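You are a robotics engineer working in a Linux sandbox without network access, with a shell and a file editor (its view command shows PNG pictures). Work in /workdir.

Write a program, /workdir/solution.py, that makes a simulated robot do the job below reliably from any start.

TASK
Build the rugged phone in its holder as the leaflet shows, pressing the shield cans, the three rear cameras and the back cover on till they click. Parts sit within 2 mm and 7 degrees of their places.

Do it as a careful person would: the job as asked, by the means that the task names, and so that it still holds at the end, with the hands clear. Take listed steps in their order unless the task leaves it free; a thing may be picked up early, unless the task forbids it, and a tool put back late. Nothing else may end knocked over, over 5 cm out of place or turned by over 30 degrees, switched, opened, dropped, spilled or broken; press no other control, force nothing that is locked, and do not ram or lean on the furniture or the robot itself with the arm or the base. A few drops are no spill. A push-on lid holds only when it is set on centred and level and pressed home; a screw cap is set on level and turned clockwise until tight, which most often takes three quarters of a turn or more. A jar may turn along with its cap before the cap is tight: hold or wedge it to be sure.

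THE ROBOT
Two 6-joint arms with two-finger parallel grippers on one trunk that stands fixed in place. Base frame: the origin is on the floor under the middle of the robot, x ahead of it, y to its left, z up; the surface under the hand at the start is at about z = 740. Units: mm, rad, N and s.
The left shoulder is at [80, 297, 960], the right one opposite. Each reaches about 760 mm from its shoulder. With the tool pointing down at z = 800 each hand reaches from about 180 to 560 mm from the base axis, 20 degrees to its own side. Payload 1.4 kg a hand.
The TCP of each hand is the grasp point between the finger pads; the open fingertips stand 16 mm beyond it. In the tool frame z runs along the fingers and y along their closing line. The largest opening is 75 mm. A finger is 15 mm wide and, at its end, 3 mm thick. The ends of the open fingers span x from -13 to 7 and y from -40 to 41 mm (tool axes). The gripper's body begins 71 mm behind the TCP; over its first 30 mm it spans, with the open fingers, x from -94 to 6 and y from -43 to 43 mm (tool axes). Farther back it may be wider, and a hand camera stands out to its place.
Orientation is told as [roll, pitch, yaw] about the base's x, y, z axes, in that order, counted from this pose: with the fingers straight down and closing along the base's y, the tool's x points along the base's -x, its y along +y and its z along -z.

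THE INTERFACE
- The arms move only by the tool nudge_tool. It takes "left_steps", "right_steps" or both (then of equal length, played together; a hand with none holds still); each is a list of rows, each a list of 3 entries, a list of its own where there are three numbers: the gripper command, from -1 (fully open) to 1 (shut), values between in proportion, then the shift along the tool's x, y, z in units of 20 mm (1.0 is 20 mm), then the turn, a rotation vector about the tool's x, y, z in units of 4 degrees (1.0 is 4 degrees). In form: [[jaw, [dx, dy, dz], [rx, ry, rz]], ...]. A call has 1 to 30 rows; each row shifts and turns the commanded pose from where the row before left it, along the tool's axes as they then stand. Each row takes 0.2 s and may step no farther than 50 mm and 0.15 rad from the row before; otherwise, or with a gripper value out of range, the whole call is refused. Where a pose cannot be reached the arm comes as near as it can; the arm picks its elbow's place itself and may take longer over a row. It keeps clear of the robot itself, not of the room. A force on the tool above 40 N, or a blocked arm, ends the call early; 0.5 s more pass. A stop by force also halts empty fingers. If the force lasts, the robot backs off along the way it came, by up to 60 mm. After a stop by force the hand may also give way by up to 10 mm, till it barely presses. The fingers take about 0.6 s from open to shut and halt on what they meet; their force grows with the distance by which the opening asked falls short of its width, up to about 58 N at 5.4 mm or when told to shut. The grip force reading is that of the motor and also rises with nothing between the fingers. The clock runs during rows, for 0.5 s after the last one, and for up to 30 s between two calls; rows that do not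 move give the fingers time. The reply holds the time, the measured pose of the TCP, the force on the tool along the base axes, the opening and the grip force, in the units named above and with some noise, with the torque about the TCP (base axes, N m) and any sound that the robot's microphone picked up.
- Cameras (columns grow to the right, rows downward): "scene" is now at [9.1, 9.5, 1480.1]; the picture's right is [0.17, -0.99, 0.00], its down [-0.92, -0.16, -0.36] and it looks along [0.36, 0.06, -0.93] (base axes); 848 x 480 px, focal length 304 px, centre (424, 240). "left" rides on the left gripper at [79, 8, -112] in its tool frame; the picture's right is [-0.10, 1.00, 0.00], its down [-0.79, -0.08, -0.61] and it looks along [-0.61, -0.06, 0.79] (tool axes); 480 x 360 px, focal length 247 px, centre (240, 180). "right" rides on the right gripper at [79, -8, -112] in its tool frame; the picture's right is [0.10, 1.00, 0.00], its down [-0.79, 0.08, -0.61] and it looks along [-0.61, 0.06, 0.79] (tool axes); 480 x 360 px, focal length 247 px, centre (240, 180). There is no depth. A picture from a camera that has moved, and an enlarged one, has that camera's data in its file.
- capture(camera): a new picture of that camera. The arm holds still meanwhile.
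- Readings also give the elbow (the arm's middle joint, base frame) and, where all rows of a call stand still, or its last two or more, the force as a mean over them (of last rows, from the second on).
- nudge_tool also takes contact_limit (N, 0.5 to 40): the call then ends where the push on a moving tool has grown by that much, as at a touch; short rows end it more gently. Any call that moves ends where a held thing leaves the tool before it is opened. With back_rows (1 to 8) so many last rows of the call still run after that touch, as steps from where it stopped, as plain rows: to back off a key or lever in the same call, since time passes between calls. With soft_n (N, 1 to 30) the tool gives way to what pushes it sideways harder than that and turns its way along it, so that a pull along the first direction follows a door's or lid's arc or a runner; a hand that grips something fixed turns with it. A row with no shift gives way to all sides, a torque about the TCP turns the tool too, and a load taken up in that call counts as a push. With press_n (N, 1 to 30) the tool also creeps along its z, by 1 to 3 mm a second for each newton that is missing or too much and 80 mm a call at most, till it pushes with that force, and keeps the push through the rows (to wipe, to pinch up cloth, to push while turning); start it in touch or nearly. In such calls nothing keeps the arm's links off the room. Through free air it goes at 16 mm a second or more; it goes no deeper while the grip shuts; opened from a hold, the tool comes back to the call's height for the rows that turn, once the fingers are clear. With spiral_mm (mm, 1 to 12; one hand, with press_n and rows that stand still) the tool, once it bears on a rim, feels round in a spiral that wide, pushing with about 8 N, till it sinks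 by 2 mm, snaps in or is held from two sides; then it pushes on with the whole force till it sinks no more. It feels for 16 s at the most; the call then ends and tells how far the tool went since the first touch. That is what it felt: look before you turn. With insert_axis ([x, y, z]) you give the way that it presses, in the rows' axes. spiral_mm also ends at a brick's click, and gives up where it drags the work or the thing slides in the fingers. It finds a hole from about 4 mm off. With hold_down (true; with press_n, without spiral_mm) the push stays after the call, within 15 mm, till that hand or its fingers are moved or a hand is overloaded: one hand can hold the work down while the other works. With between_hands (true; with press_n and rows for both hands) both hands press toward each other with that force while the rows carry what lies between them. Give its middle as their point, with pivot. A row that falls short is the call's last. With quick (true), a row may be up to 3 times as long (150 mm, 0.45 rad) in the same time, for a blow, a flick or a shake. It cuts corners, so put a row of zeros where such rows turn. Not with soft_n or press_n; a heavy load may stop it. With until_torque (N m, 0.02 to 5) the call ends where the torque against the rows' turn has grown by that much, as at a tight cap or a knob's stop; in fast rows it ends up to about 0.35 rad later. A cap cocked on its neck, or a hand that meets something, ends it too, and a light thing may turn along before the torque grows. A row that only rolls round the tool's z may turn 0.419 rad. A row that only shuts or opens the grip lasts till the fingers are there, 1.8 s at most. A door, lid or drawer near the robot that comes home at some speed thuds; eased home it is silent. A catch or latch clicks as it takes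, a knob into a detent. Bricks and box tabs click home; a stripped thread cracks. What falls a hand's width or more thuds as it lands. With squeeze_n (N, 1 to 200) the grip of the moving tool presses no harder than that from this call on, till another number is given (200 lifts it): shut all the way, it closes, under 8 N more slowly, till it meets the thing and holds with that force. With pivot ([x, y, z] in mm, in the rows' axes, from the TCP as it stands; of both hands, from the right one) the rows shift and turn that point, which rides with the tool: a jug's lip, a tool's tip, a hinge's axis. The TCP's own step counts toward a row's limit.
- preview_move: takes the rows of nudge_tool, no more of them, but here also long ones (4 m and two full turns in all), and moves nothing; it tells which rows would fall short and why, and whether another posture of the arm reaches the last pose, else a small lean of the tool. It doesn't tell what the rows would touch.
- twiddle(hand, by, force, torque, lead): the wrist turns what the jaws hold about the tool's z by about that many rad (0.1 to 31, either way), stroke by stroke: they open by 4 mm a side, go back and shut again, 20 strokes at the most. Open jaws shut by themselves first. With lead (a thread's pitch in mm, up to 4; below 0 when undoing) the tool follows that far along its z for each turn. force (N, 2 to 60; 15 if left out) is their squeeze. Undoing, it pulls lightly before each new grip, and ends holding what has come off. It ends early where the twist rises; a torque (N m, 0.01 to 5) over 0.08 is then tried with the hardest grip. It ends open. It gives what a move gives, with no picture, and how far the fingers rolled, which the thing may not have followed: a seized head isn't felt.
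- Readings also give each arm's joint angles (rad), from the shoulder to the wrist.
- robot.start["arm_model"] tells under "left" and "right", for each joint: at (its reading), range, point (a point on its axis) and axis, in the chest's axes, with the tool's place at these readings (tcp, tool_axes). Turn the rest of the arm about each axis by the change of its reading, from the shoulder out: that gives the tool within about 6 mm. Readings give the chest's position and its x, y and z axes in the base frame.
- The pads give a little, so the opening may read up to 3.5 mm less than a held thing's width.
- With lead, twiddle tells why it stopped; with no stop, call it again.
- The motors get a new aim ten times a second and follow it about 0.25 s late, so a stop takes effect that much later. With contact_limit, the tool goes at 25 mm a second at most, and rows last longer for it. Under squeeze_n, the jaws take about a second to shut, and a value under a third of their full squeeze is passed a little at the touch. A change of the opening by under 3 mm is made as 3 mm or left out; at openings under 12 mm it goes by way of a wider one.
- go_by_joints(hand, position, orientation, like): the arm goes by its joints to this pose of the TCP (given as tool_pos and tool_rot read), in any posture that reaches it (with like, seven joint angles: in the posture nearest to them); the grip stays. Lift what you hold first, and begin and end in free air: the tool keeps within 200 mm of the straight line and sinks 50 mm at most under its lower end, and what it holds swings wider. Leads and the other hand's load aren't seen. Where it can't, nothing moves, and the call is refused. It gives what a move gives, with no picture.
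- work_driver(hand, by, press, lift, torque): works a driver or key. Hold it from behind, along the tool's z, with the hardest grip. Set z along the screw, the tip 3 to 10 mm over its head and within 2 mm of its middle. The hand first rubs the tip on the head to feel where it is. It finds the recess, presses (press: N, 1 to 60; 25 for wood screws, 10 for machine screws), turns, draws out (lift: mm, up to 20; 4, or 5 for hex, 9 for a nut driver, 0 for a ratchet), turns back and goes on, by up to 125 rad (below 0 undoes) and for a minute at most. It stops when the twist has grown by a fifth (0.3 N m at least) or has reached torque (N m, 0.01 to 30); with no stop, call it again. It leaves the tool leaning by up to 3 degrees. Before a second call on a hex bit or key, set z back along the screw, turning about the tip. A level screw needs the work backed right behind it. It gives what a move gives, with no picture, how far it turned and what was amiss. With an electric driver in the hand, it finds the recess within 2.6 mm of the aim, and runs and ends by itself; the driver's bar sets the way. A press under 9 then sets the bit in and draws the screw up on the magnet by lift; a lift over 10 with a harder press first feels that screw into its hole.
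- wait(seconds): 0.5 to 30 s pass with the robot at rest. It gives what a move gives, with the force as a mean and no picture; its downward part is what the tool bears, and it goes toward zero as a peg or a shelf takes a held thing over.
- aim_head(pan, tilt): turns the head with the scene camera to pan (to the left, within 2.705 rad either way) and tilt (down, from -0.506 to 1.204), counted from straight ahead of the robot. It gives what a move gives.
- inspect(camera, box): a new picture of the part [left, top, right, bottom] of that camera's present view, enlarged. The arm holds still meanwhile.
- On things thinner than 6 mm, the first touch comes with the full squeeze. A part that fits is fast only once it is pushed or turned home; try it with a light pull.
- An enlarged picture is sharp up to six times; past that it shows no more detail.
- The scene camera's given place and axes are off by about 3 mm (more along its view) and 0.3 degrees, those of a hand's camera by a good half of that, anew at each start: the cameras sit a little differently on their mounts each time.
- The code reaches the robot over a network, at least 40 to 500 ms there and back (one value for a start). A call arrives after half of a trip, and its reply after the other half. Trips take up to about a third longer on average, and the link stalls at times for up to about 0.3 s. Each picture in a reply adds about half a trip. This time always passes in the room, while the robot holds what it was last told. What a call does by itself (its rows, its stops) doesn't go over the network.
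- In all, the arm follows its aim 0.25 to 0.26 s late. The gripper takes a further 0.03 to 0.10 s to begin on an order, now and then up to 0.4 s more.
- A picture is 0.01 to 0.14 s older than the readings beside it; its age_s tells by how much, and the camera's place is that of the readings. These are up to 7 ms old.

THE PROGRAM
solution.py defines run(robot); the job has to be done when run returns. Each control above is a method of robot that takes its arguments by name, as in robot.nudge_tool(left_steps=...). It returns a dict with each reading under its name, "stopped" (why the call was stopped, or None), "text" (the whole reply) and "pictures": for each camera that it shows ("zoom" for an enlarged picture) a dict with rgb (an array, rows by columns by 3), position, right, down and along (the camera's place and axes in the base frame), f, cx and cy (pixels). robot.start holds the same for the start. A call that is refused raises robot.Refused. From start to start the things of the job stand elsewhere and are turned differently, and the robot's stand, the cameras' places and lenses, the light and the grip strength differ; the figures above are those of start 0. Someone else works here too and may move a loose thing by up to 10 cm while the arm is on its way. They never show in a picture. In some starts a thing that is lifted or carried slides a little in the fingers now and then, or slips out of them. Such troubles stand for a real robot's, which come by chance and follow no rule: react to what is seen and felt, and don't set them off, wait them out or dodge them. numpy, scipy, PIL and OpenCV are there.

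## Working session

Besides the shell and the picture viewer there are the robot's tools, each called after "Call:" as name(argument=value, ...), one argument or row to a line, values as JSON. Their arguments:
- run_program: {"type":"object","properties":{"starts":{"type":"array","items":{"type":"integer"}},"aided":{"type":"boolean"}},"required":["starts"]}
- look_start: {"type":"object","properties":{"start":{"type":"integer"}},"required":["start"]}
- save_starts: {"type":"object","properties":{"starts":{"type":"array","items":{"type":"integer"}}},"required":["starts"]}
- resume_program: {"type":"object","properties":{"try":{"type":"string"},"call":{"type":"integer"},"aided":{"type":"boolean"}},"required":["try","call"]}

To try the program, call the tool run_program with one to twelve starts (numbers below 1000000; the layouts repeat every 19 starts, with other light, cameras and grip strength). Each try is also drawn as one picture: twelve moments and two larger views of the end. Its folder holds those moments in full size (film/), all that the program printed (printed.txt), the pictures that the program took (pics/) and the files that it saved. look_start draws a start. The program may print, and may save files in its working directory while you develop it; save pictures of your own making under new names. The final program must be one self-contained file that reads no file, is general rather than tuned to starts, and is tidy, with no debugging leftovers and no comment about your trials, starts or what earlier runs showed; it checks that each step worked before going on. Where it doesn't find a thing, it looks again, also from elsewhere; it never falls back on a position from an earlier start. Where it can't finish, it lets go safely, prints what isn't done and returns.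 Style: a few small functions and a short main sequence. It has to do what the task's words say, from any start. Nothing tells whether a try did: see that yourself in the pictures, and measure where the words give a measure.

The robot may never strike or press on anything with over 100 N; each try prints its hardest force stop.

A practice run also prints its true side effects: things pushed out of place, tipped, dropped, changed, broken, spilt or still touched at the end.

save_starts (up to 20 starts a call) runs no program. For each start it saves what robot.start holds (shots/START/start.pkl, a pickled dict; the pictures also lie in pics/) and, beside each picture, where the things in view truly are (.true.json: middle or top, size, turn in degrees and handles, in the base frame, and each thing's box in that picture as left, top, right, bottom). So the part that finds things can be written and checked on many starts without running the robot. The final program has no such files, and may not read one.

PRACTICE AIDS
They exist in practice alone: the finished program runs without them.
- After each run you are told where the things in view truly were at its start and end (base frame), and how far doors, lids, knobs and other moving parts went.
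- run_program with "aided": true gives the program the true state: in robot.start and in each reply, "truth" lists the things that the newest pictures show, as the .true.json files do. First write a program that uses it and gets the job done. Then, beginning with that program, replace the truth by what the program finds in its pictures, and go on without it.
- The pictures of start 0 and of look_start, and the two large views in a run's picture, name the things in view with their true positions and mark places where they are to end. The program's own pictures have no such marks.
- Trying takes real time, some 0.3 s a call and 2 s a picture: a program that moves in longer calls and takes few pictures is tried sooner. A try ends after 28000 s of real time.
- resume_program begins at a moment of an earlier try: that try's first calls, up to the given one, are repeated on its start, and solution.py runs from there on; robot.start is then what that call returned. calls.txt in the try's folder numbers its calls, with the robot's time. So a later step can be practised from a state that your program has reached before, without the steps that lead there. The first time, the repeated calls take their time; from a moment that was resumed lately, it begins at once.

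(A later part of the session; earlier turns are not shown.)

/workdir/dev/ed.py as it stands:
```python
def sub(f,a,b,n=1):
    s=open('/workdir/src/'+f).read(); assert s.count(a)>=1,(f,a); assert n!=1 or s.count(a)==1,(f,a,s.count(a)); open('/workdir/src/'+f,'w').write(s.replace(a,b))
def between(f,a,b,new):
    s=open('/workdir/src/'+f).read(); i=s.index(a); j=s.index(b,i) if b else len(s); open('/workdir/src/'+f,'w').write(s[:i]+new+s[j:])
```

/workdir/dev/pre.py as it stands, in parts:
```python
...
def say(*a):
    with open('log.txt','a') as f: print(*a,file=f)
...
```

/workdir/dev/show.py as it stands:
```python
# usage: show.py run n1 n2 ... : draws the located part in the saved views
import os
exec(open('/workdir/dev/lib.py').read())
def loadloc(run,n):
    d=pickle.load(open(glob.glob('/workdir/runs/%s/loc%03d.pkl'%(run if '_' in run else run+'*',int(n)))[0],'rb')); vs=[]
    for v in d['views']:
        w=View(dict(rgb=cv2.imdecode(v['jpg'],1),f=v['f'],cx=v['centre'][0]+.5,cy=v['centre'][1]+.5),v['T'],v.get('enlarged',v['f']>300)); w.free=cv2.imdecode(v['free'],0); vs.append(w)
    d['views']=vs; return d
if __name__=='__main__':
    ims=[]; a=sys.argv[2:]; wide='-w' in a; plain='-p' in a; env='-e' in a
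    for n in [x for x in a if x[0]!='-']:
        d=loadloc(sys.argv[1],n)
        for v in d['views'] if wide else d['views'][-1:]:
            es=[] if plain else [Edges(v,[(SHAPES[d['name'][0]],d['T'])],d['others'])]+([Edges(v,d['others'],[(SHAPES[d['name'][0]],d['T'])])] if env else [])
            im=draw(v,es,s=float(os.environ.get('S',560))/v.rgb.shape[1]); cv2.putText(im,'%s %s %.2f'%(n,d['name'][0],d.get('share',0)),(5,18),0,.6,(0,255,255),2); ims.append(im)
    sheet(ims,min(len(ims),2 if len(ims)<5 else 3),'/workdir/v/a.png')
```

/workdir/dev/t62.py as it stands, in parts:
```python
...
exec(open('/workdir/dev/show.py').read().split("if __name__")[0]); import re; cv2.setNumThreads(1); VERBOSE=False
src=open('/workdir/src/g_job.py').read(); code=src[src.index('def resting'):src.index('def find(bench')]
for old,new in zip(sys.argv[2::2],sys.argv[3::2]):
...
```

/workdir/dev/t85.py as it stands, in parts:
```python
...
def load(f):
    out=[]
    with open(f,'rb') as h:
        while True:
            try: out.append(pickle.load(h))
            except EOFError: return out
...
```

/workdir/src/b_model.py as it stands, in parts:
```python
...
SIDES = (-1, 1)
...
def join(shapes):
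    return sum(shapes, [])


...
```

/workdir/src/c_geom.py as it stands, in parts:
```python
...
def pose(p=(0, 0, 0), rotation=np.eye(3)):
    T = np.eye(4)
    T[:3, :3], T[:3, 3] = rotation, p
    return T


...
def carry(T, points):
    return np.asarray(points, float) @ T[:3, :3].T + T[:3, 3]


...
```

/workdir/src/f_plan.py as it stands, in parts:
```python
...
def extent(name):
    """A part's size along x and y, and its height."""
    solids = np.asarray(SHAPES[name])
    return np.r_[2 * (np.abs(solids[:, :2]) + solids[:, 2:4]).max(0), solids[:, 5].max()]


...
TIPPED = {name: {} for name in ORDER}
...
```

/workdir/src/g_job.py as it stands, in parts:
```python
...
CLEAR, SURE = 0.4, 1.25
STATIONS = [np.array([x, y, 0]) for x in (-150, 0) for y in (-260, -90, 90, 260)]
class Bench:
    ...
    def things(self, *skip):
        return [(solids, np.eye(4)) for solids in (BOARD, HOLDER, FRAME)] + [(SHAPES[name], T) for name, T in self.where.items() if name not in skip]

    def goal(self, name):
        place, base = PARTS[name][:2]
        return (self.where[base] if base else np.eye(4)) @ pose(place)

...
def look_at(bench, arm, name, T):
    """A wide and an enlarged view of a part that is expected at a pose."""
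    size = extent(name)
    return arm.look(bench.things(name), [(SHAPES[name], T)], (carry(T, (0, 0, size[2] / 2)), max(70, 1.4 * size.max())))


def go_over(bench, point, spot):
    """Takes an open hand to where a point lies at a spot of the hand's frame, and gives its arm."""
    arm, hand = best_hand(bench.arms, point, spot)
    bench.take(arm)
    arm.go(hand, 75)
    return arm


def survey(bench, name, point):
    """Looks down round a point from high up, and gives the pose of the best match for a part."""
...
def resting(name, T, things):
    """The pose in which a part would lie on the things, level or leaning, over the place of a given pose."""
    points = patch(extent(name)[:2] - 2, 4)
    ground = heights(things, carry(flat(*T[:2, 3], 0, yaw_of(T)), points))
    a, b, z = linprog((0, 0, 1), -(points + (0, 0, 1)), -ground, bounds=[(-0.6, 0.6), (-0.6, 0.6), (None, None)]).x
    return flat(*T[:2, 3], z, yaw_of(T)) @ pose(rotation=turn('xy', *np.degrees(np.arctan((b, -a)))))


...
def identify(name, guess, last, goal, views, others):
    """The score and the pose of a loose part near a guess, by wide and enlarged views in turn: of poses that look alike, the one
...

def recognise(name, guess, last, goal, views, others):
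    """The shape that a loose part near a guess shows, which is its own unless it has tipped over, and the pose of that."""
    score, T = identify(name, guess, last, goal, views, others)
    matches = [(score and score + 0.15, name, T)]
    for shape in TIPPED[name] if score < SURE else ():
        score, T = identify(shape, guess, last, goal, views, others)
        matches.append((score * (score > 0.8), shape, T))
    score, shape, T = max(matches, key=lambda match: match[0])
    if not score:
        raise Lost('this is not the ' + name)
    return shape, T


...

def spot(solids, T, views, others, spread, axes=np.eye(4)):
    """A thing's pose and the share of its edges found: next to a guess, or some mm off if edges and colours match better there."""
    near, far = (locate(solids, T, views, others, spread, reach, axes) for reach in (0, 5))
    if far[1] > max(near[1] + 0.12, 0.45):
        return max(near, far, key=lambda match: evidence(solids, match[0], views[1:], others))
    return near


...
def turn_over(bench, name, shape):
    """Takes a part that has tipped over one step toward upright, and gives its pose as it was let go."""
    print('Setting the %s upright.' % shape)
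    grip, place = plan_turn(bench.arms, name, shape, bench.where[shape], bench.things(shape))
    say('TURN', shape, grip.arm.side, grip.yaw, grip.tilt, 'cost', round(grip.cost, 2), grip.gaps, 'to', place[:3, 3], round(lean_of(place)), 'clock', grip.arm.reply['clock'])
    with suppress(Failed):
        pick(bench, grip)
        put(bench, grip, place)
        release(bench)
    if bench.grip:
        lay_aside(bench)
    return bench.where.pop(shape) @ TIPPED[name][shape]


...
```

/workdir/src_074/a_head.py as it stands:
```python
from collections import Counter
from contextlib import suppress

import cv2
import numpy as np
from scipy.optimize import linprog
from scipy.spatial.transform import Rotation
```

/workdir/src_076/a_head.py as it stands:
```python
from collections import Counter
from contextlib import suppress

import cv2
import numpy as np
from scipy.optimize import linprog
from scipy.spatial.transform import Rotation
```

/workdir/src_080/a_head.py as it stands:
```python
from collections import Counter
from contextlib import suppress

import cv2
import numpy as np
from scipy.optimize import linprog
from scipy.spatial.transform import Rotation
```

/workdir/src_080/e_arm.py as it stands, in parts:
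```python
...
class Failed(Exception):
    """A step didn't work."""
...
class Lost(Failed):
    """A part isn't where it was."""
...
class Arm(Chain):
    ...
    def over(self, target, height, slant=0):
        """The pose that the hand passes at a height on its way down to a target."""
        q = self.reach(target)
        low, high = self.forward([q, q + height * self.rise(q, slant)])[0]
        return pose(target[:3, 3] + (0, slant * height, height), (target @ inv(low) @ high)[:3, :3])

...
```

```bash
cd /workdir; cat dev/t87.py; cat dev/t87b.py; ls -la /tmp/tip*.pkl; python3 dev/t87b.py | head -80
```

```text
# upright against tipped scores
exec(open('/workdir/dev/show.py').read().split("if __name__")[0]); cv2.setNumThreads(1)
def say(*a): pass
rows=pickle.load(open('/workdir/dev/tipped.pkl','rb')); out=[]
for run,n,name,p,yaw,tilt,g,near in rows[int(sys.argv[1])::2]:
    d=loadloc(run,n); t0=time.time(); goal=pose(PARTS[name][0]) if not PARTS[name][1] else pose(PARTS["main board"][0])@pose(PARTS[name][0]); r=[]
    for shape in [name,*TIPPED[name]]:
        if r and r[0][1]>SURE: break
        s,T=identify(shape,g,g@pose((9,0,0)),goal,d['views'],d['others']); real=T@TIPPED[name].get(shape,np.eye(4))
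        r.append((shape[len(name)+8:],s,np.linalg.norm(carry(T,(0,0,extent(shape)[2]/2))-p),lean_of(real),T))
    out.append((run,n,name,tilt,near,r,time.time()-t0,p))
pickle.dump(out,open('/tmp/tip%s.pkl'%sys.argv[1],'wb'))
import pickle,numpy as np
from collections import Counter
R=pickle.load(open('/tmp/tip0.pkl','rb'))+pickle.load(open('/tmp/tip1.pkl','rb')); C=Counter()
for run,n,name,tilt,near,r,t,p in sorted(R,key=lambda r:(not r[4],r[3]>40,r[2])):
    m=[(r[0][1] and r[0][1]+.15,r[0])]+[(x[1]*(x[1]>.8),x) for x in r[1:]]
    s,b=max(m,key=lambda x:x[0])
    k=('near' if near else 'far','tipped' if tilt>40 else 'up','none' if not s else 'ok' if b[2]<4.5 and abs(b[3]-tilt)<20 else 'WRONG'); C[k]+=1
    if k[2]=='WRONG' or k[0]=='near' and k[2]=='none': print(*k,run[1:].replace('_start','/'),n,name[-10:],'t%d z%d'%(tilt,p[2]),' '.join('%s %.2f d%.0f l%.0f;'%(x[0][:1],*x[1:4]) for x in r))
print(C,'time',np.mean([r[6] for r in R]),max(r[6] for r in R))
print('tipped ok scores',np.sort([round(max(x[1] for x in r[5][1:]),2) for r in R if r[4] and r[3]>60 and len(r[5])>1]))
-rw-r--r-- 1 agent agent 93134 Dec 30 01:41 /tmp/tip0.pkl
-rw-r--r-- 1 agent agent 91582 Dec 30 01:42 /tmp/tip1.pkl
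near up none 73/150 644 port board t0 z2  0.00 d1 l1; b 0.00 d2 l178; s 0.00 d14 l72;
near up none 73/158 62 earpiece t11 z21  0.00 d3 l8; b 0.00 d3 l178; s 0.00 d5 l56;
near up none 73/158 1216 enna strip t0 z3  0.00 d14 l11; b 0.00 d16 l148; e 0.00 d1 l128;
near up none 70/129 98 enna strip t3 z23  0.00 d11 l12; b 0.00 d11 l168; e 0.00 d13 l96;
near up none 70/129 141 enna strip t0 z11  0.00 d0 l1; b 0.00 d6 l150; e 0.00 d3 l94;
near up none 70/132 92 enna strip t8 z20  0.00 d3 l7; b 0.00 d4 l173; e 0.00 d3 l91;
near up none 73/150 1166 enna strip t0 z11  0.00 d6 l16; b 0.00 d12 l174; e 0.00 d3 l98;
near up none 76/180 208 enna strip t0 z11  0.00 d9 l24; b 0.00 d3 l163; e 0.00 d1 l94;
near up WRONG 68/116 127 enna strip t8 z20  1.10 d6 l6; b 0.89 d6 l161; e 0.82 d6 l106;
near up none 73/149 503 enna strip t0 z19  0.00 d5 l8; b 0.00 d5 l156; e 0.00 d1 l107;
near up none 62/100 122 enna strip t0 z19  0.00 d1 l7; b 0.00 d6 l166; e 0.00 d11 l78;
near up WRONG 70/131 37 fie camera t0 z19  1.17 d1 l0; b 1.40 d2 l180; s 0.85 d19 l92; e 1.24 d6 l97;
near up WRONG 73/149 141 fie camera t0 z11  1.09 d0 l0; b 1.34 d1 l180; s 0.83 d5 l95; e 1.00 d5 l98;
near up WRONG 73/150 258 fie camera t0 z3  0.93 d1 l0; b 1.16 d2 l180; s 0.00 d3 l85; e 0.81 d4 l90;
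near up WRONG 73/151 68 fie camera t0 z3  1.03 d1 l0; b 1.35 d1 l180; s 0.00 d3 l81; e 0.00 d2 l89;
near up WRONG 76/177 202 fie camera t21 z20  1.04 d1 l18; b 1.23 d2 l161; s 1.03 d4 l73; e 0.90 d3 l87;
near up WRONG 73/158 348 shield can t0 z2  0.00 d3 l14; b 1.25 d0 l180; s 0.00 d3 l79; e 0.00 d4 l86;
near up none 73/152 302 all camera t0 z12  0.00 d10 l12; b 0.00 d6 l168; s 0.00 d9 l73; e 0.00 d5 l79;
near tipped WRONG 76/180 144 enna strip t55 z19  0.00 d5 l39; b 0.00 d2 l169; e 0.93 d1 l103;
near tipped WRONG 76/180 155 enna strip t55 z19  0.00 d3 l5; b 0.89 d3 l171; e 0.82 d1 l73;
near tipped WRONG 57/17 128 port guard t123 z7  1.07 d13 l57; b 1.18 d6 l125; s 1.01 d4 l79;
near tipped WRONG 73/150 785 port guard t180 z7  1.31 d2 l0;
near tipped WRONG 73/159 527 port guard t172 z25  1.52 d4 l7;
near tipped WRONG 57/17 134 port guard t123 z7  1.17 d6 l56; b 1.21 d1 l124; s 1.16 d7 l99;
near tipped WRONG 73/150 795 port guard t180 z7  1.25 d4 l1; b 1.32 d1 l179; s 0.00 d1 l86;
near tipped WRONG 73/149 235 shield can t180 z22  0.95 d1 l24; b 0.00 d4 l172; s 0.83 d3 l147; e 0.92 d14 l86;
near tipped none 73/153 229 tion motor t90 z7  0.00 d6 l24; b 0.00 d3 l140; s 0.00 d3 l91; e 0.00 d3 l94;
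near tipped none 73/153 239 tion motor t90 z7  0.00 d3 l8; b 0.00 d2 l154; s 0.64 d3 l93; e 0.00 d3 l92;
far up WRONG 70/129 153 enna strip t0 z11  0.00 d260 l18; b 1.18 d261 l172; e 0.00 d261 l94;
far up WRONG 70/132 98 enna strip t8 z20  0.84 d150 l64; b 0.92 d166 l135; e 0.00 d175 l99;
far up WRONG 73/153 361 enna strip t0 z11  0.00 d455 l3; b 0.00 d453 l177; e 1.17 d461 l88;
far up WRONG 73/152 284 ium camera t0 z12  1.13 d176 l0; b 0.00 d176 l176; s 0.00 d191 l91; e 0.00 d176 l85;
far up WRONG 73/151 666 enna strip t0 z19  0.00 d136 l37; b 1.12 d153 l159; e 1.03 d135 l82;
far up WRONG 73/150 236 fie camera t0 z3  0.00 d39 l6; b 0.00 d42 l135; s 0.97 d35 l90; e 0.97 d35 l90;
far up WRONG 73/149 284 all camera t0 z12  0.00 d282 l17; b 1.31 d298 l161; s 0.00 d295 l99; e 0.00 d298 l107;
far up WRONG 73/152 312 all camera t0 z12  0.00 d24 l6; b 1.15 d24 l180; s 0.00 d24 l79; e 0.00 d21 l91;
far up WRONG 73/148 333 all camera t0 z12  1.13 d102 l0; b 0.00 d102 l178; s 0.00 d103 l91; e 0.00 d104 l89;
far tipped WRONG 76/180 187 enna strip t55 z19  0.00 d309 l20; b 1.06 d301 l170; e 0.00 d309 l85;
far tipped WRONG 73/158 526 rge camera t162 z26  0.00 d265 l2; b 0.95 d266 l157; s 0.00 d262 l86; e 0.00 d264 l86;
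far tipped WRONG 73/156 199 oudspeaker t180 z3  0.00 d23 l9; b 0.00 d31 l157; s 1.30 d8 l90;
far tipped WRONG 73/159 478 port guard t180 z3  0.00 d10 l0; b 1.28 d5 l180; s 0.00 d5 l92;
far tipped WRONG 57/17 122 port guard t123 z7  1.13 d9 l56; b 1.26 d1 l124; s 1.05 d2 l90;
Counter({('near', 'up', 'ok'): 97, ('near', 'tipped', 'ok'): 61, ('far', 'tipped', 'none'): 24, ('far', 'up', 'none'): 23, ('near', 'up', 'none'): 11, ('far', 'up', 'WRONG'): 9, ('near', 'tipped', 'WRONG'): 8, ('near', 'up', 'WRONG'): 7, ('far', 'up', 'ok'): 5, ('far', 'tipped', 'WRONG'): 5, ('far', 'tipped', 'ok'): 3, ('near', 'tipped', 'none'): 2}) time 44.94076120339188 360.1695683002472
tipped ok scores [0.   0.64 0.79 0.82 0.91 0.92 0.93 0.96 0.98 0.98 1.   1.   1.01 1.01
 1.02 1.03 1.06 1.06 1.09 1.09 1.13 1.14 1.14 1.15 1.16 1.17 1.18 1.18
 1.18 1.2  1.21 1.21 1.22 1.23 1.23 1.24 1.24 1.27 1.27 1.27 1.3  1.31
 1.32 1.34 1.34 1.35 1.35 1.35 1.36 1.36 1.38 1.42 1.42 1.42 1.43 1.44
 1.44 1.45 1.46 1.47 1.48 1.48 1.48 1.48 1.49]
```

```bash
cd /workdir; cat > dev/t87c.py <<'E'
import pickle,numpy as np
R=pickle.load(open('/tmp/tip0.pkl','rb'))+pickle.load(open('/tmp/tip1.pkl','rb'))
print('tipped with upright score>0')
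for run,n,name,tilt,near,r,t,p in sorted(R,key=lambda r:r[2]):
    if near and tilt>40 and r[0][1]>0: print(run[1:].replace('_start','/'),n,name[-10:],'t%d z%d'%(tilt,p[2]),' '.join('%s %.2f d%.0f l%.0f;'%(x[0][:1],*x[1:4]) for x in r))
print('upright with a proxy beating')
for run,n,name,tilt,near,r,t,p in sorted(R,key=lambda r:r[2]):
    if near and tilt<=40 and len(r)>1 and max(x[1] for x in r[1:])>max(r[0][1],0.8): print(run[1:].replace('_start','/'),n,name[-10:],'t%d z%d'%(tilt,p[2]),' '.join('%s %.2f d%.0f l%.0f;'%(x[0][:1],*x[1:4]) for x in r))
print('tipped, upright 0')
from collections import defaultdict
D=defaultdict(list)
for run,n,name,tilt,near,r,t,p in R:
    if near and tilt>40 and r[0][1]==0: D[name,int(round(tilt/45)*45)].append(round(max(x[1] for x in r[1:]),2))
for k in sorted(D): print(k,[float(x) for x in D[k]])
E
python3 dev/t87c.py
```

```text
tipped with upright score>0
73/151 307 port board t69 z7  0.86 d1 l69; b 0.82 d4 l112; s 0.00 d1 l71;
73/151 286 port board t69 z7  0.88 d1 l69; b 0.79 d4 l112; s 0.75 d5 l87;
70/134 105 enna strip t56 z19  0.96 d1 l43; b 0.00 d1 l177; e 0.00 d6 l58;
70/134 99 enna strip t56 z19  1.04 d1 l44; b 0.00 d9 l141; e 0.87 d1 l60;
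73/156 66 one socket t180 z3  0.85 d1 l0; b 1.44 d1 l180; s 0.00 d4 l90; e 0.00 d7 l103;
80/185 71 one socket t180 z3  0.80 d1 l0; b 1.42 d1 l180; s 0.00 d4 l95; e 0.00 d4 l88;
73/154 118 shield can t180 z2  0.96 d1 l0; b 1.43 d1 l180; s 0.00 d12 l108;
73/154 308 oudspeaker t180 z3  0.77 d1 l0; b 1.35 d1 l180; s 0.84 d5 l101;
73/156 250 oudspeaker t180 z3  0.80 d3 l6; b 1.35 d3 l174; s 1.01 d5 l90;
73/156 337 oudspeaker t180 z3  0.89 d2 l0; b 1.46 d2 l180; s 1.01 d6 l105;
73/156 221 oudspeaker t180 z3  0.81 d2 l6; b 1.34 d2 l174; s 0.86 d4 l92;
73/156 279 oudspeaker t180 z3  0.82 d3 l5; b 1.38 d3 l175; s 1.10 d8 l134;
57/17 128 port guard t123 z7  1.07 d13 l57; b 1.18 d6 l125; s 1.01 d4 l79;
73/150 785 port guard t180 z7  1.31 d2 l0;
73/159 527 port guard t172 z25  1.52 d4 l7;
57/17 134 port guard t123 z7  1.17 d6 l56; b 1.21 d1 l124; s 1.16 d7 l99;
73/150 795 port guard t180 z7  1.25 d4 l1; b 1.32 d1 l179; s 0.00 d1 l86;
73/150 851 port guard t180 z3  1.09 d4 l6; b 1.48 d1 l180; s 0.86 d9 l99;
73/152 171 fie camera t180 z3  0.85 d1 l0; b 1.23 d1 l180; s 0.85 d2 l113; e 0.94 d1 l112;
73/159 112 fie camera t180 z3  0.90 d1 l0; b 1.27 d1 l180; s 0.88 d2 l103; e 0.00 d3 l86;
73/149 165 fie camera t180 z3  0.91 d1 l0; b 1.30 d1 l180; s 0.00 d4 l98; e 0.00 d4 l105;
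73/152 230 fie camera t180 z3  0.88 d1 l0; b 1.27 d1 l180; s 0.96 d2 l97; e 0.98 d2 l97;
73/149 204 shield can t180 z2  1.08 d1 l0; b 1.48 d1 l180; s 0.00 d5 l88; e 0.00 d13 l95;
73/149 235 shield can t180 z22  0.95 d1 l24; b 0.00 d4 l172; s 0.83 d3 l147; e 0.92 d14 l86;
upright with a proxy beating
73/150 303 shield can t40 z9  1.22 d1 l39; b 1.25 d1 l141; s 0.90 d4 l69;
57/6 230 port guard t20 z20  1.07 d1 l11; b 0.89 d6 l169; s 1.11 d5 l22;
70/131 37 fie camera t0 z19  1.17 d1 l0; b 1.40 d2 l180; s 0.85 d19 l92; e 1.24 d6 l97;
73/149 141 fie camera t0 z11  1.09 d0 l0; b 1.34 d1 l180; s 0.83 d5 l95; e 1.00 d5 l98;
73/150 258 fie camera t0 z3  0.93 d1 l0; b 1.16 d2 l180; s 0.00 d3 l85; e 0.81 d4 l90;
73/151 68 fie camera t0 z3  1.03 d1 l0; b 1.35 d1 l180; s 0.00 d3 l81; e 0.00 d2 l89;
76/177 202 fie camera t21 z20  1.04 d1 l18; b 1.23 d2 l161; s 1.03 d4 l73; e 0.90 d3 l87;
73/158 348 shield can t0 z2  0.00 d3 l14; b 1.25 d0 l180; s 0.00 d3 l79; e 0.00 d4 l86;
76/172 104 shield can t0 z2  1.22 d0 l0; b 1.29 d0 l180; s 0.00 d4 l88; e 0.00 d6 l95;
tipped, upright 0
('charge port board', 135) [1.02, 1.0]
('earpiece', 90) [1.01, 1.15]
('far antenna strip', 45) [0.93, 0.89]
('far antenna strip', 90) [0.91, 0.98, 1.0, 1.09]
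('headphone socket', 90) [1.31, 1.14, 1.23, 1.16]
('headphone socket', 180) [1.34]
('long shield can', 180) [1.13]
('near antenna strip', 90) [0.98, 0.96, 1.03, 1.01, 0.93, 1.09]
('port guard', 180) [1.49, 1.42, 1.21, 1.47, 1.48, 1.45, 1.36, 1.44, 1.35, 1.48, 1.42]
('selfie camera', 180) [1.24, 1.36, 1.17]
('short shield can', 90) [1.27, 1.2]
('sim reader', 180) [1.06, 1.06]
('small camera', 180) [1.18]
('vibration motor', 90) [0.0, 0.64]
('vibration motor', 180) [1.22, 1.14, 1.24, 1.18]
```

```bash
cd /workdir; cat src/f_plan.py
```

```text
# ---------------------------------------------------------------- planning

TILTS = np.arange(-30, 41, 5)
# How much wider than a part the fingers may open, and what a tight opening costs where it is taken and where it is let go.
GAPS, TIGHT = (22, 12, 8, 5, 3.5), (15, 6)
# How the hand leans back to let go of a part that it turns over.
LET_GO = hand_pose((8, 0, 0.3), 0, -40) @ pose((-8, 0, 0))
SPOTS = np.array([(x, y, 0.0) for x in range(-200, 81, 20) for y in range(-320, 321, 20)])


def above(T, height):
    return pose((0, 0, height)) @ T


def kit_place(name):
    x, y, _, _, yaw = KIT[name]
    return flat(x, y, FOAM, yaw)


def extent(name):
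    """A part's size along x and y, and its height."""
    solids = np.asarray(SHAPES[name])
    return np.r_[2 * (np.abs(solids[:, :2]) + solids[:, 2:4]).max(0), solids[:, 5].max()]


def add_tipped(name, way, rotation):
    """Enters a part that has tipped over by quarter turns as a part of its own, with upright solids."""
    solids = np.array(SHAPES[name])
    size = np.abs(rotation) @ extent(name)
    T = pose((0, 0, size[2] / 2), rotation) @ pose((0, 0, -extent(name)[2] / 2))
    middle = carry(T, np.c_[solids[:, :2], solids[:, 4:6].mean(1)])
    half = np.c_[solids[:, 2:4], np.ptp(solids[:, 4:6], axis=1) / 2] @ np.abs(rotation).T
    corner = solids[:, 6] * abs(rotation[2, 2])
    if size[2] < 18 > min(size[:2]):
        TIPPED[name][name + way] = T
        SHAPES[name + way] = np.c_[middle[:, :2], half[:, :2], middle[:, 2:] + half[:, 2:] * SIDES, corner, solids[:, 7:]]
        PARTS[name + way] = *PARTS[name][:2], tuple(size[:2]), max(size[2] / 2 - 1.5, 0.8)


# For each part: the shapes that it has when it has tipped over, with its own pose in each.
TIPPED = {name: {} for name in ORDER}
for part in ORDER:
    add_tipped(part, ' on its back', turn('x', 180).round())
    add_tipped(part, ' on its side', turn('x', 90).round())
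    add_tipped(part, ' on its end', turn('y', 90).round())


def patch(size, step):
    """Points all over a rectangle round the origin."""
    return np.array([(x, y, 0) for x in np.linspace(-size[0] / 2, size[0] / 2, int(size[0] / step) + 2)
                     for y in np.linspace(-size[1] / 2, size[1] / 2, int(size[1] / step) + 2)])


def heights(things, points):
    """The top of whatever stands under each point."""
    top = np.full(len(points), -8.0)
    for solids, T in things:
        local = carry(inv(T), points)
        solids = np.asarray(solids)
        solids = solids[((solids[:, :2] + solids[:, 2:4] > local[:, :2].min(0)) & (solids[:, :2] - solids[:, 2:4] < local[:, :2].max(0))).all(1)]
        beyond = np.maximum(np.abs(local[:, None, :2] - solids[:, :2]) - solids[:, 2:4] + solids[:, 6:7], 0)
        inside = np.linalg.norm(beyond, axis=2) <= solids[:, 6]
        top = np.maximum(top, np.where(inside, points[:, 2:] + solids[:, 5] - local[:, 2:], -8).max(1, initial=-8))
    return top


def bare(things, points, overhang=0):
    """Whether only the mat lies under the points, or the table up to so many mm beside the mat."""
    return (np.abs(points - MAT_MIDDLE)[:, :2] < np.add(MAT_SHAPE[0][2:4], overhang)).all() and heights(things, points).max() < 0.5


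def overlap(things, hand, width, gap, margin=0):
    """How much higher the hand has to be for its fingers to clear the things by a margin while they open from a width by a gap."""
    points = []
    for z in (0, 1.5, 3, 5, 8, 12):
        far, thick = (np.interp(z, FINGER[:, 0], FINGER[:, k]) for k in (1, 2))
        points += [(x, s * (width / 2 + y), z) for x in np.linspace(-5.5 - margin, far + 0.5 + margin, 9) for s in SIDES
                   for y in np.linspace(0.4, thick + gap / 2 + 0.3 + margin, 7)]
    points = carry(hand, points)
    return (heights(things, points) - points[:, 2]).max()


def strain(arm, hands):
    """What it costs an arm to work at each of the poses: infinite where it can't."""
    q, short = arm.angles(np.array(hands))
    room = np.minimum(q - arm.range[0], arm.range[1] - q)
    # How far the hand stays from the robot's plate, and its camera ahead of that.
    beyond = (arm.forward(q)[0] @ BULK.T)[:, [0, 2]] - PLATE[[0, 2], None]
    clear, ahead = (np.linalg.norm(np.maximum(beyond, 0), axis=1) - RADII).min(1), beyond[:, 0, 0]
    cost = (np.maximum(0.35 - room, 0) * (1, 1, 5, 10, 10, 5)).sum(1) + np.interp(clear, (-10, 7, 30), (10, 2.3, 0)) + 0.05 * np.maximum(55 - ahead, 0)
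    # The straighter the elbow, the more the hand wanders.
    cost += np.interp(q[:, 2], (0.5, 0.7, 0.9, 1.2), (8, 4, 1.2, 0))
    return np.where((short < 0.5) & (room.min(1) > 0.1) & (clear > -10) & (ahead > 7), cost, np.inf)


class Grip:
    """A way to hold a part: the arm, the hand's pose and its level axes in the part's frame, the part's width there, and the cost."""

    def __init__(self, arm, name, yaw, tilt, shift):
        self.arm, self.name, self.yaw, self.tilt = arm, name, yaw, tilt
        self.width, low = (np.broadcast_to(pair, 2)[int(yaw % 180 == 0)] for pair in PARTS[name][2:])
        # The fingertips' lowest corner, and how far from the part's middle it goes for the pads to bear evenly.
        corner, ahead = (-5, -np.interp(tilt, (0, 10, 20, 35), (6.5, 5, 3.5, 2))) if tilt >= 0 else (8, max(7 + 0.28 * tilt, 1))
        self.axes = flat(0, 0, low, yaw) @ pose((-shift, 0, 0))
        self.hand = self.axes @ hand_pose((ahead * (0.7 if name in ROUND else 1), 0, 0), 0, tilt) @ pose((-corner, 0, 0))
        self.cost = ((tilt - 7) / 14) ** 2 + (shift / 20) ** 2 + 2.5 * arm.setbacks[name, yaw]
        self.widest = SNUG.get(name, 75 - self.width)
        # A finger that comes down on the end of a light part tips it.
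        self.cost += 6 * (self.widest < 3.5)
        self.gaps, self.held = np.minimum(GAPS[:2], self.widest), None

    def holds(self):
        """Whether the fingers stand as far apart as they do on the part."""
        return -3 - self.width / 40 < self.arm.width - self.width < 1.2

    def make_room(self, ends, things):
        """Chooses how far to open at the source (0) and the goal (1), and holds higher where the fingers need it."""
        raised = 0
        for end, T in ends.items():
            # At the goal the fingers may come to rest on firm things; else they have to clear everything.
            near = [(solids, above(at, -1.1 if end and any(solids is firm for firm in FIRM) else 0.3))
                    for solids, at in (*things, (SHAPES[self.name], T))]
            options = [(max(overlap(near, T @ self.hand, self.width, gap - 2 * end * (gap < 6), max(gap - 5, 0) / 5), 0), gap)
                       for gap in np.minimum(GAPS[end:], self.widest)]
            lift, self.gaps[end] = min(options, key=lambda option: 6 * option[0] + TIGHT[end] / option[1])
            raised = max(raised, lift)
        self.hand = above(self.hand, raised)
        self.cost += 6 * raised + (TIGHT / self.gaps).sum() - 1 if raised < 1.2 else np.inf


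def best_grip(arm, name, yaw, ends, things):
    """The best grip of an arm on a part from one side, for its source (0), its goal (1) or both."""
    shifts = (0, -18, 18) if PARTS[name][2][yaw % 180 > 0] > 50 else (0,)
    grips = [Grip(arm, name, yaw, tilt, shift) for tilt in TILTS for shift in shifts]
    for grip, cost in zip(grips, sum(strain(arm, [T @ grip.hand for grip in grips]) for T in ends.values())):
        grip.cost += cost
    best, least = None, np.inf
    for grip in sorted(grips, key=lambda grip: grip.cost):
        if grip.cost < least:
            grip.make_room(ends, things)
        if grip.cost < least and (0 not in ends or arm.can_go(ends[0] @ grip.hand)):
            best, least = grip, grip.cost
    return best


def good_grips(arms, name, ends, things):
    """The best grips on a part from its different sides, the best of all first."""
    # The cover goes on held by the ends of its handle: held across, it hides the holder's ends from the camera.
    step = 30 if name in ROUND else 180 if name == 'back cover' and 1 in ends else 90
    grips = (best_grip(arm, name, yaw, ends, things) for arm in arms for yaw in range(0, 360, step))
    return sorted(filter(None, grips), key=lambda grip: grip.cost)[:6]


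def free_places(name, near, goal, things):
    """Where a part may be set down on its way from a point to its goal. A thin one can be taken well only from its foam block."""
    if name in THIN:
        return [kit_place(name) @ flat(0, 0, 0, yaw) for yaw in (0, 180)]
    size = extent(name)[:2] + 24
    spots = sorted(SPOTS[::2], key=lambda spot: np.linalg.norm(spot - near) + np.linalg.norm(spot - goal[:3, 3]))
    spots = [spot for spot in spots if bare(things, spot + patch([size.min()] * 2, 7))][:24]
    return [T for spot in spots for yaw in range(0, 360, 15) for T in [flat(*spot, yaw)] if bare(things, carry(T, patch(size, 7)), size.max() / 4)]


def stopover(arms, name, grips, near, goal, things):
    """The cost, the one of the grips, and the free place near a point that are best for taking a part on to its goal."""
    places, legs = free_places(name, near, goal, things), [grips, good_grips(arms, name, {1: goal}, things)]
    if not (places and all(legs)):
        return np.inf, None, None
    first, second = (np.array([grip.cost + strain(grip.arm, [T @ grip.hand for T in places]) for grip in leg]) for leg in legs)
    costs = first + second.min(0) + [1.5 * (heights(things, carry(T, patch(extent(name)[:2] + 44, 7))).max() > 0.5) for T in places]
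    grip, place = np.unravel_index(costs.argmin(), costs.shape)
    return costs.min(), grips[grip], places[place]


def plan(arms, name, source, goal, things, detour):
    """The grip for a part and where to put it: at its goal, or at a stopover if that saves more than a detour costs."""
    best = [(grip.cost, grip, goal) for grip in good_grips(arms, name, {0: source, 1: goal}, things)]
    if not best or best[0][0] > detour + 1:
        cost, grip, place = stopover(arms, name, good_grips(arms, name, {0: source}, things), source[:3, 3], goal, things)
        best.append((cost + detour, grip, place))
    cost, grip, place = min(best, key=lambda option: option[0])
    if cost == np.inf:
        raise Failed('no grip suits the ' + name)
    return grip, place


def best_hand(arms, point, spot, tilts=TILTS):
    """The arm and the hand's pose that best bring a spot of the hand's frame to a point."""
    turns = np.array([(yaw, tilt) for yaw in range(-180, 180, 15) for tilt in tilts])
    hands = [hand_pose(point, yaw, tilt) @ pose(np.negative(spot)) for yaw, tilt in turns]
    costs = np.array([strain(arm, hands) + (((turns - (0, 8)) / (150, 9)) ** 2).sum(1) for arm in arms])
    for arm, hand in zip(*np.unravel_index(np.argsort(costs, axis=None)[:40], costs.shape)):
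        if costs[arm, hand] < np.inf and arms[arm].can_go(hands[hand]):
            return arms[arm], hands[hand]
    raise Failed('a place is out of reach')


def turning_places(things):
    """Level poses on the mat over which a hand can lean far back, with its fingers and its body just clear of everything."""
    back = np.array([(np.interp(z, (0, 20, 87), (8, 26, 96)), y, z) for z in range(0, 88, 5) for y in np.linspace(-1, 1, 11) * (35 + z / 4)])
    points = np.vstack([carry(LET_GO, back), patch((50, 70), 6)])
    spots = [spot for spot in SPOTS if bare(things, spot + patch((50, 50), 7))]
    return [T for spot in spots for yaw in range(0, 360, 30) for T in [flat(*spot, yaw)]
            if bare([], carry(T, points), (10, 110)) and (heights(things, carry(T, points)) < np.maximum(points[:, 2] - 2, 0.5)).all()]


def plan_turn(arms, name, shape, source, things):
    """The grip for a part that has tipped over, and where to put it: turned toward upright by the hand's lean if it can be, and
    else as it lies, to a place where it can."""
    middle, places = pose((0, 0, extent(shape)[2] / 2)), turning_places(things)
    if not places:
        raise Failed('there is no room to turn the ' + name)
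    level = flat(*(source @ middle)[:3, 3], yaw_of(source)) @ inv(middle)
    # What faces the hand's camera comes to face up. From its back, a part turns most easily about its length.
    top = (inv(level) @ source @ TIPPED[name][shape])[:3, 2]
    gains = {yaw: extent(shape)[int(yaw % 180 == 0)] / 50 - top @ turn('z', yaw)[:, 0] for yaw in range(0, 360, 90)}
    grips = [Grip(arm, shape, yaw, TILTS[-1], 0) for arm in arms for yaw in gains if gains[yaw] > max(gains.values()) - 0.15]
    far = np.array([np.linalg.norm((T - source)[:2, 3]) / 100 for T in places])
    costs = {arm: far + sum(strain(arm, [T @ hand for T in places]) for hand in (LET_GO, hand_pose((0, 0, 0), 0, TILTS[-1]))) for arm in arms}
    for grip in grips:
        grip.cost += strain(grip.arm, [level @ grip.hand])[0] + costs[grip.arm].min()
        grip.make_room({0: level}, things)
    grip = min(grips, key=lambda grip: grip.cost)
    if grip.cost < 22 and grip.arm.can_go(level @ grip.hand):
        place = places[costs[grip.arm].argmin()] @ LET_GO @ inv(grip.hand)
    else:
        grip, place = plan(arms, shape, level, places[np.minimum(*costs.values()).argmin()] @ flat(0, 0, 0, -grip.yaw), things, 3)
    grip.hand, grip.axes = inv(source) @ level @ [grip.hand, grip.axes]
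    return grip, place @ inv(level) @ source
```

```bash
cd /workdir; cat > /tmp/p.py <<'E'
exec(open('/workdir/dev/ed.py').read())
between('g_job.py','def recognise(','def spot(','''def recognise(name, guess, last, goal, views, others, tipped):
    """The shape that a loose part near a guess shows, and the pose of that. It is the part's own unless a tipped one matches far
    better; where its own doesn't match at all, the tipped ones are tried only if that is asked for."""
    score, T = identify(name, guess, last, goal, views, others)
    matches = [(score and score + 0.35, name, T)]
    for shape in TIPPED[name] if score < SURE and (score or tipped) else ():
        score, T = identify(shape, guess, last, goal, views, others)
        matches.append((score * (score > 0.65), shape, T))
    score, shape, T = max(matches, key=lambda match: match[0])
    if not score:
        raise Lost('this is not the ' + name)
    return shape, T


def seek(bench, name, last, likely, tipped):
    """Searches for a part till it has been seen closely from two sides: at its last place if that is likely, round it, and all over
    the mat. Then it searches once more, for its tipped shapes too. Gives its shape and pose."""
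    near = last[:3, 3] * (1, 1, 0)
    points = [None] * likely + sorted([near, *STATIONS], key=lambda point: np.linalg.norm(point - near))
    for tipped, point in product((tipped, True), points):
        with suppress(Failed):
            guess = last if point is None else survey(bench, name, point)
            views = join(look_at(bench, go_over(bench, guess[:3, 3], (-10, 40 * s, -55)), name, guess) for s in SIDES)
            return recognise(name, guess, last, bench.goal(name), views, bench.things(), tipped)
        say('  not found:', point)
    raise Failed('the %s is not to be found' % name)


def find(bench, name, last, likely=False):
    """Notes where a part lies, after setting it upright if it has tipped over."""
    bench.where.pop(name, None)
    for turns in range(8):
        shape, T = seek(bench, name, last, likely or turns > 0, turns > 0)
        bench.where[shape], bench.just_found = T, shape
        if shape == name:
            return
        T = turn_over(bench, name, shape)
        last = resting(name, pose(carry(T, (0, 0, extent(name)[2] / 2)), T[:3, :3]), bench.things())
    raise Failed('the %s cannot be set upright' % name)


''')
sub('g_job.py',"""print('Setting the %s upright.' % shape)""","""print('Turning the %s over: it lies%s.' % (name, shape[len(name):]))""")
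sub('a_head.py',"from contextlib import suppress\n","from contextlib import suppress\nfrom itertools import product\n")
E
cat dev/ed.py; python3 /tmp/p.py; sed -n 165,212p src/g_job.py; cat src/a_head.py
```

```text
def sub(f,a,b,n=1):
    s=open('/workdir/src/'+f).read(); assert s.count(a)>=1,(f,a); assert n!=1 or s.count(a)==1,(f,a,s.count(a)); open('/workdir/src/'+f,'w').write(s.replace(a,b))
def between(f,a,b,new):
    s=open('/workdir/src/'+f).read(); i=s.index(a); j=s.index(b,i) if b else len(s); open('/workdir/src/'+f,'w').write(s[:i]+new+s[j:])
    return share + colours, T


def recognise(name, guess, last, goal, views, others, tipped):
    """The shape that a loose part near a guess shows, and the pose of that. It is the part's own unless a tipped one matches far
    better; where its own doesn't match at all, the tipped ones are tried only if that is asked for."""
    score, T = identify(name, guess, last, goal, views, others)
    matches = [(score and score + 0.35, name, T)]
    for shape in TIPPED[name] if score < SURE and (score or tipped) else ():
        score, T = identify(shape, guess, last, goal, views, others)
        matches.append((score * (score > 0.65), shape, T))
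    score, shape, T = max(matches, key=lambda match: match[0])
    if not score:
        raise Lost('this is not the ' + name)
    return shape, T


def seek(bench, name, last, likely, tipped):
    """Searches for a part till it has been seen closely from two sides: at its last place if that is likely, round it, and all over
    the mat. Then it searches once more, for its tipped shapes too. Gives its shape and pose."""
    near = last[:3, 3] * (1, 1, 0)
    points = [None] * likely + sorted([near, *STATIONS], key=lambda point: np.linalg.norm(point - near))
    for tipped, point in product((tipped, True), points):
        with suppress(Failed):
            guess = last if point is None else survey(bench, name, point)
            views = join(look_at(bench, go_over(bench, guess[:3, 3], (-10, 40 * s, -55)), name, guess) for s in SIDES)
            return recognise(name, guess, last, bench.goal(name), views, bench.things(), tipped)
        say('  not found:', point)
    raise Failed('the %s is not to be found' % name)


def find(bench, name, last, likely=False):
    """Notes where a part lies, after setting it upright if it has tipped over."""
    bench.where.pop(name, None)
    for turns in range(8):
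        shape, T = seek(bench, name, last, likely or turns > 0, turns > 0)
        bench.where[shape], bench.just_found = T, shape
        if shape == name:
            return
        T = turn_over(bench, name, shape)
        last = resting(name, pose(carry(T, (0, 0, extent(name)[2] / 2)), T[:3, :3]), bench.things())
    raise Failed('the %s cannot be set upright' % name)


def spot(solids, T, views, others, spread, axes=np.eye(4)):
    """A thing's pose and the share of its edges found: next to a guess, or some mm off if edges and colours match better there."""
    near, far = (locate(solids, T, views, others, spread, reach, axes) for reach in (0, 5))
    if far[1] > max(near[1] + 0.12, 0.45):
from collections import Counter
from contextlib import suppress
from itertools import product

import cv2
import numpy as np
from scipy.optimize import linprog
from scipy.spatial.transform import Rotation
```

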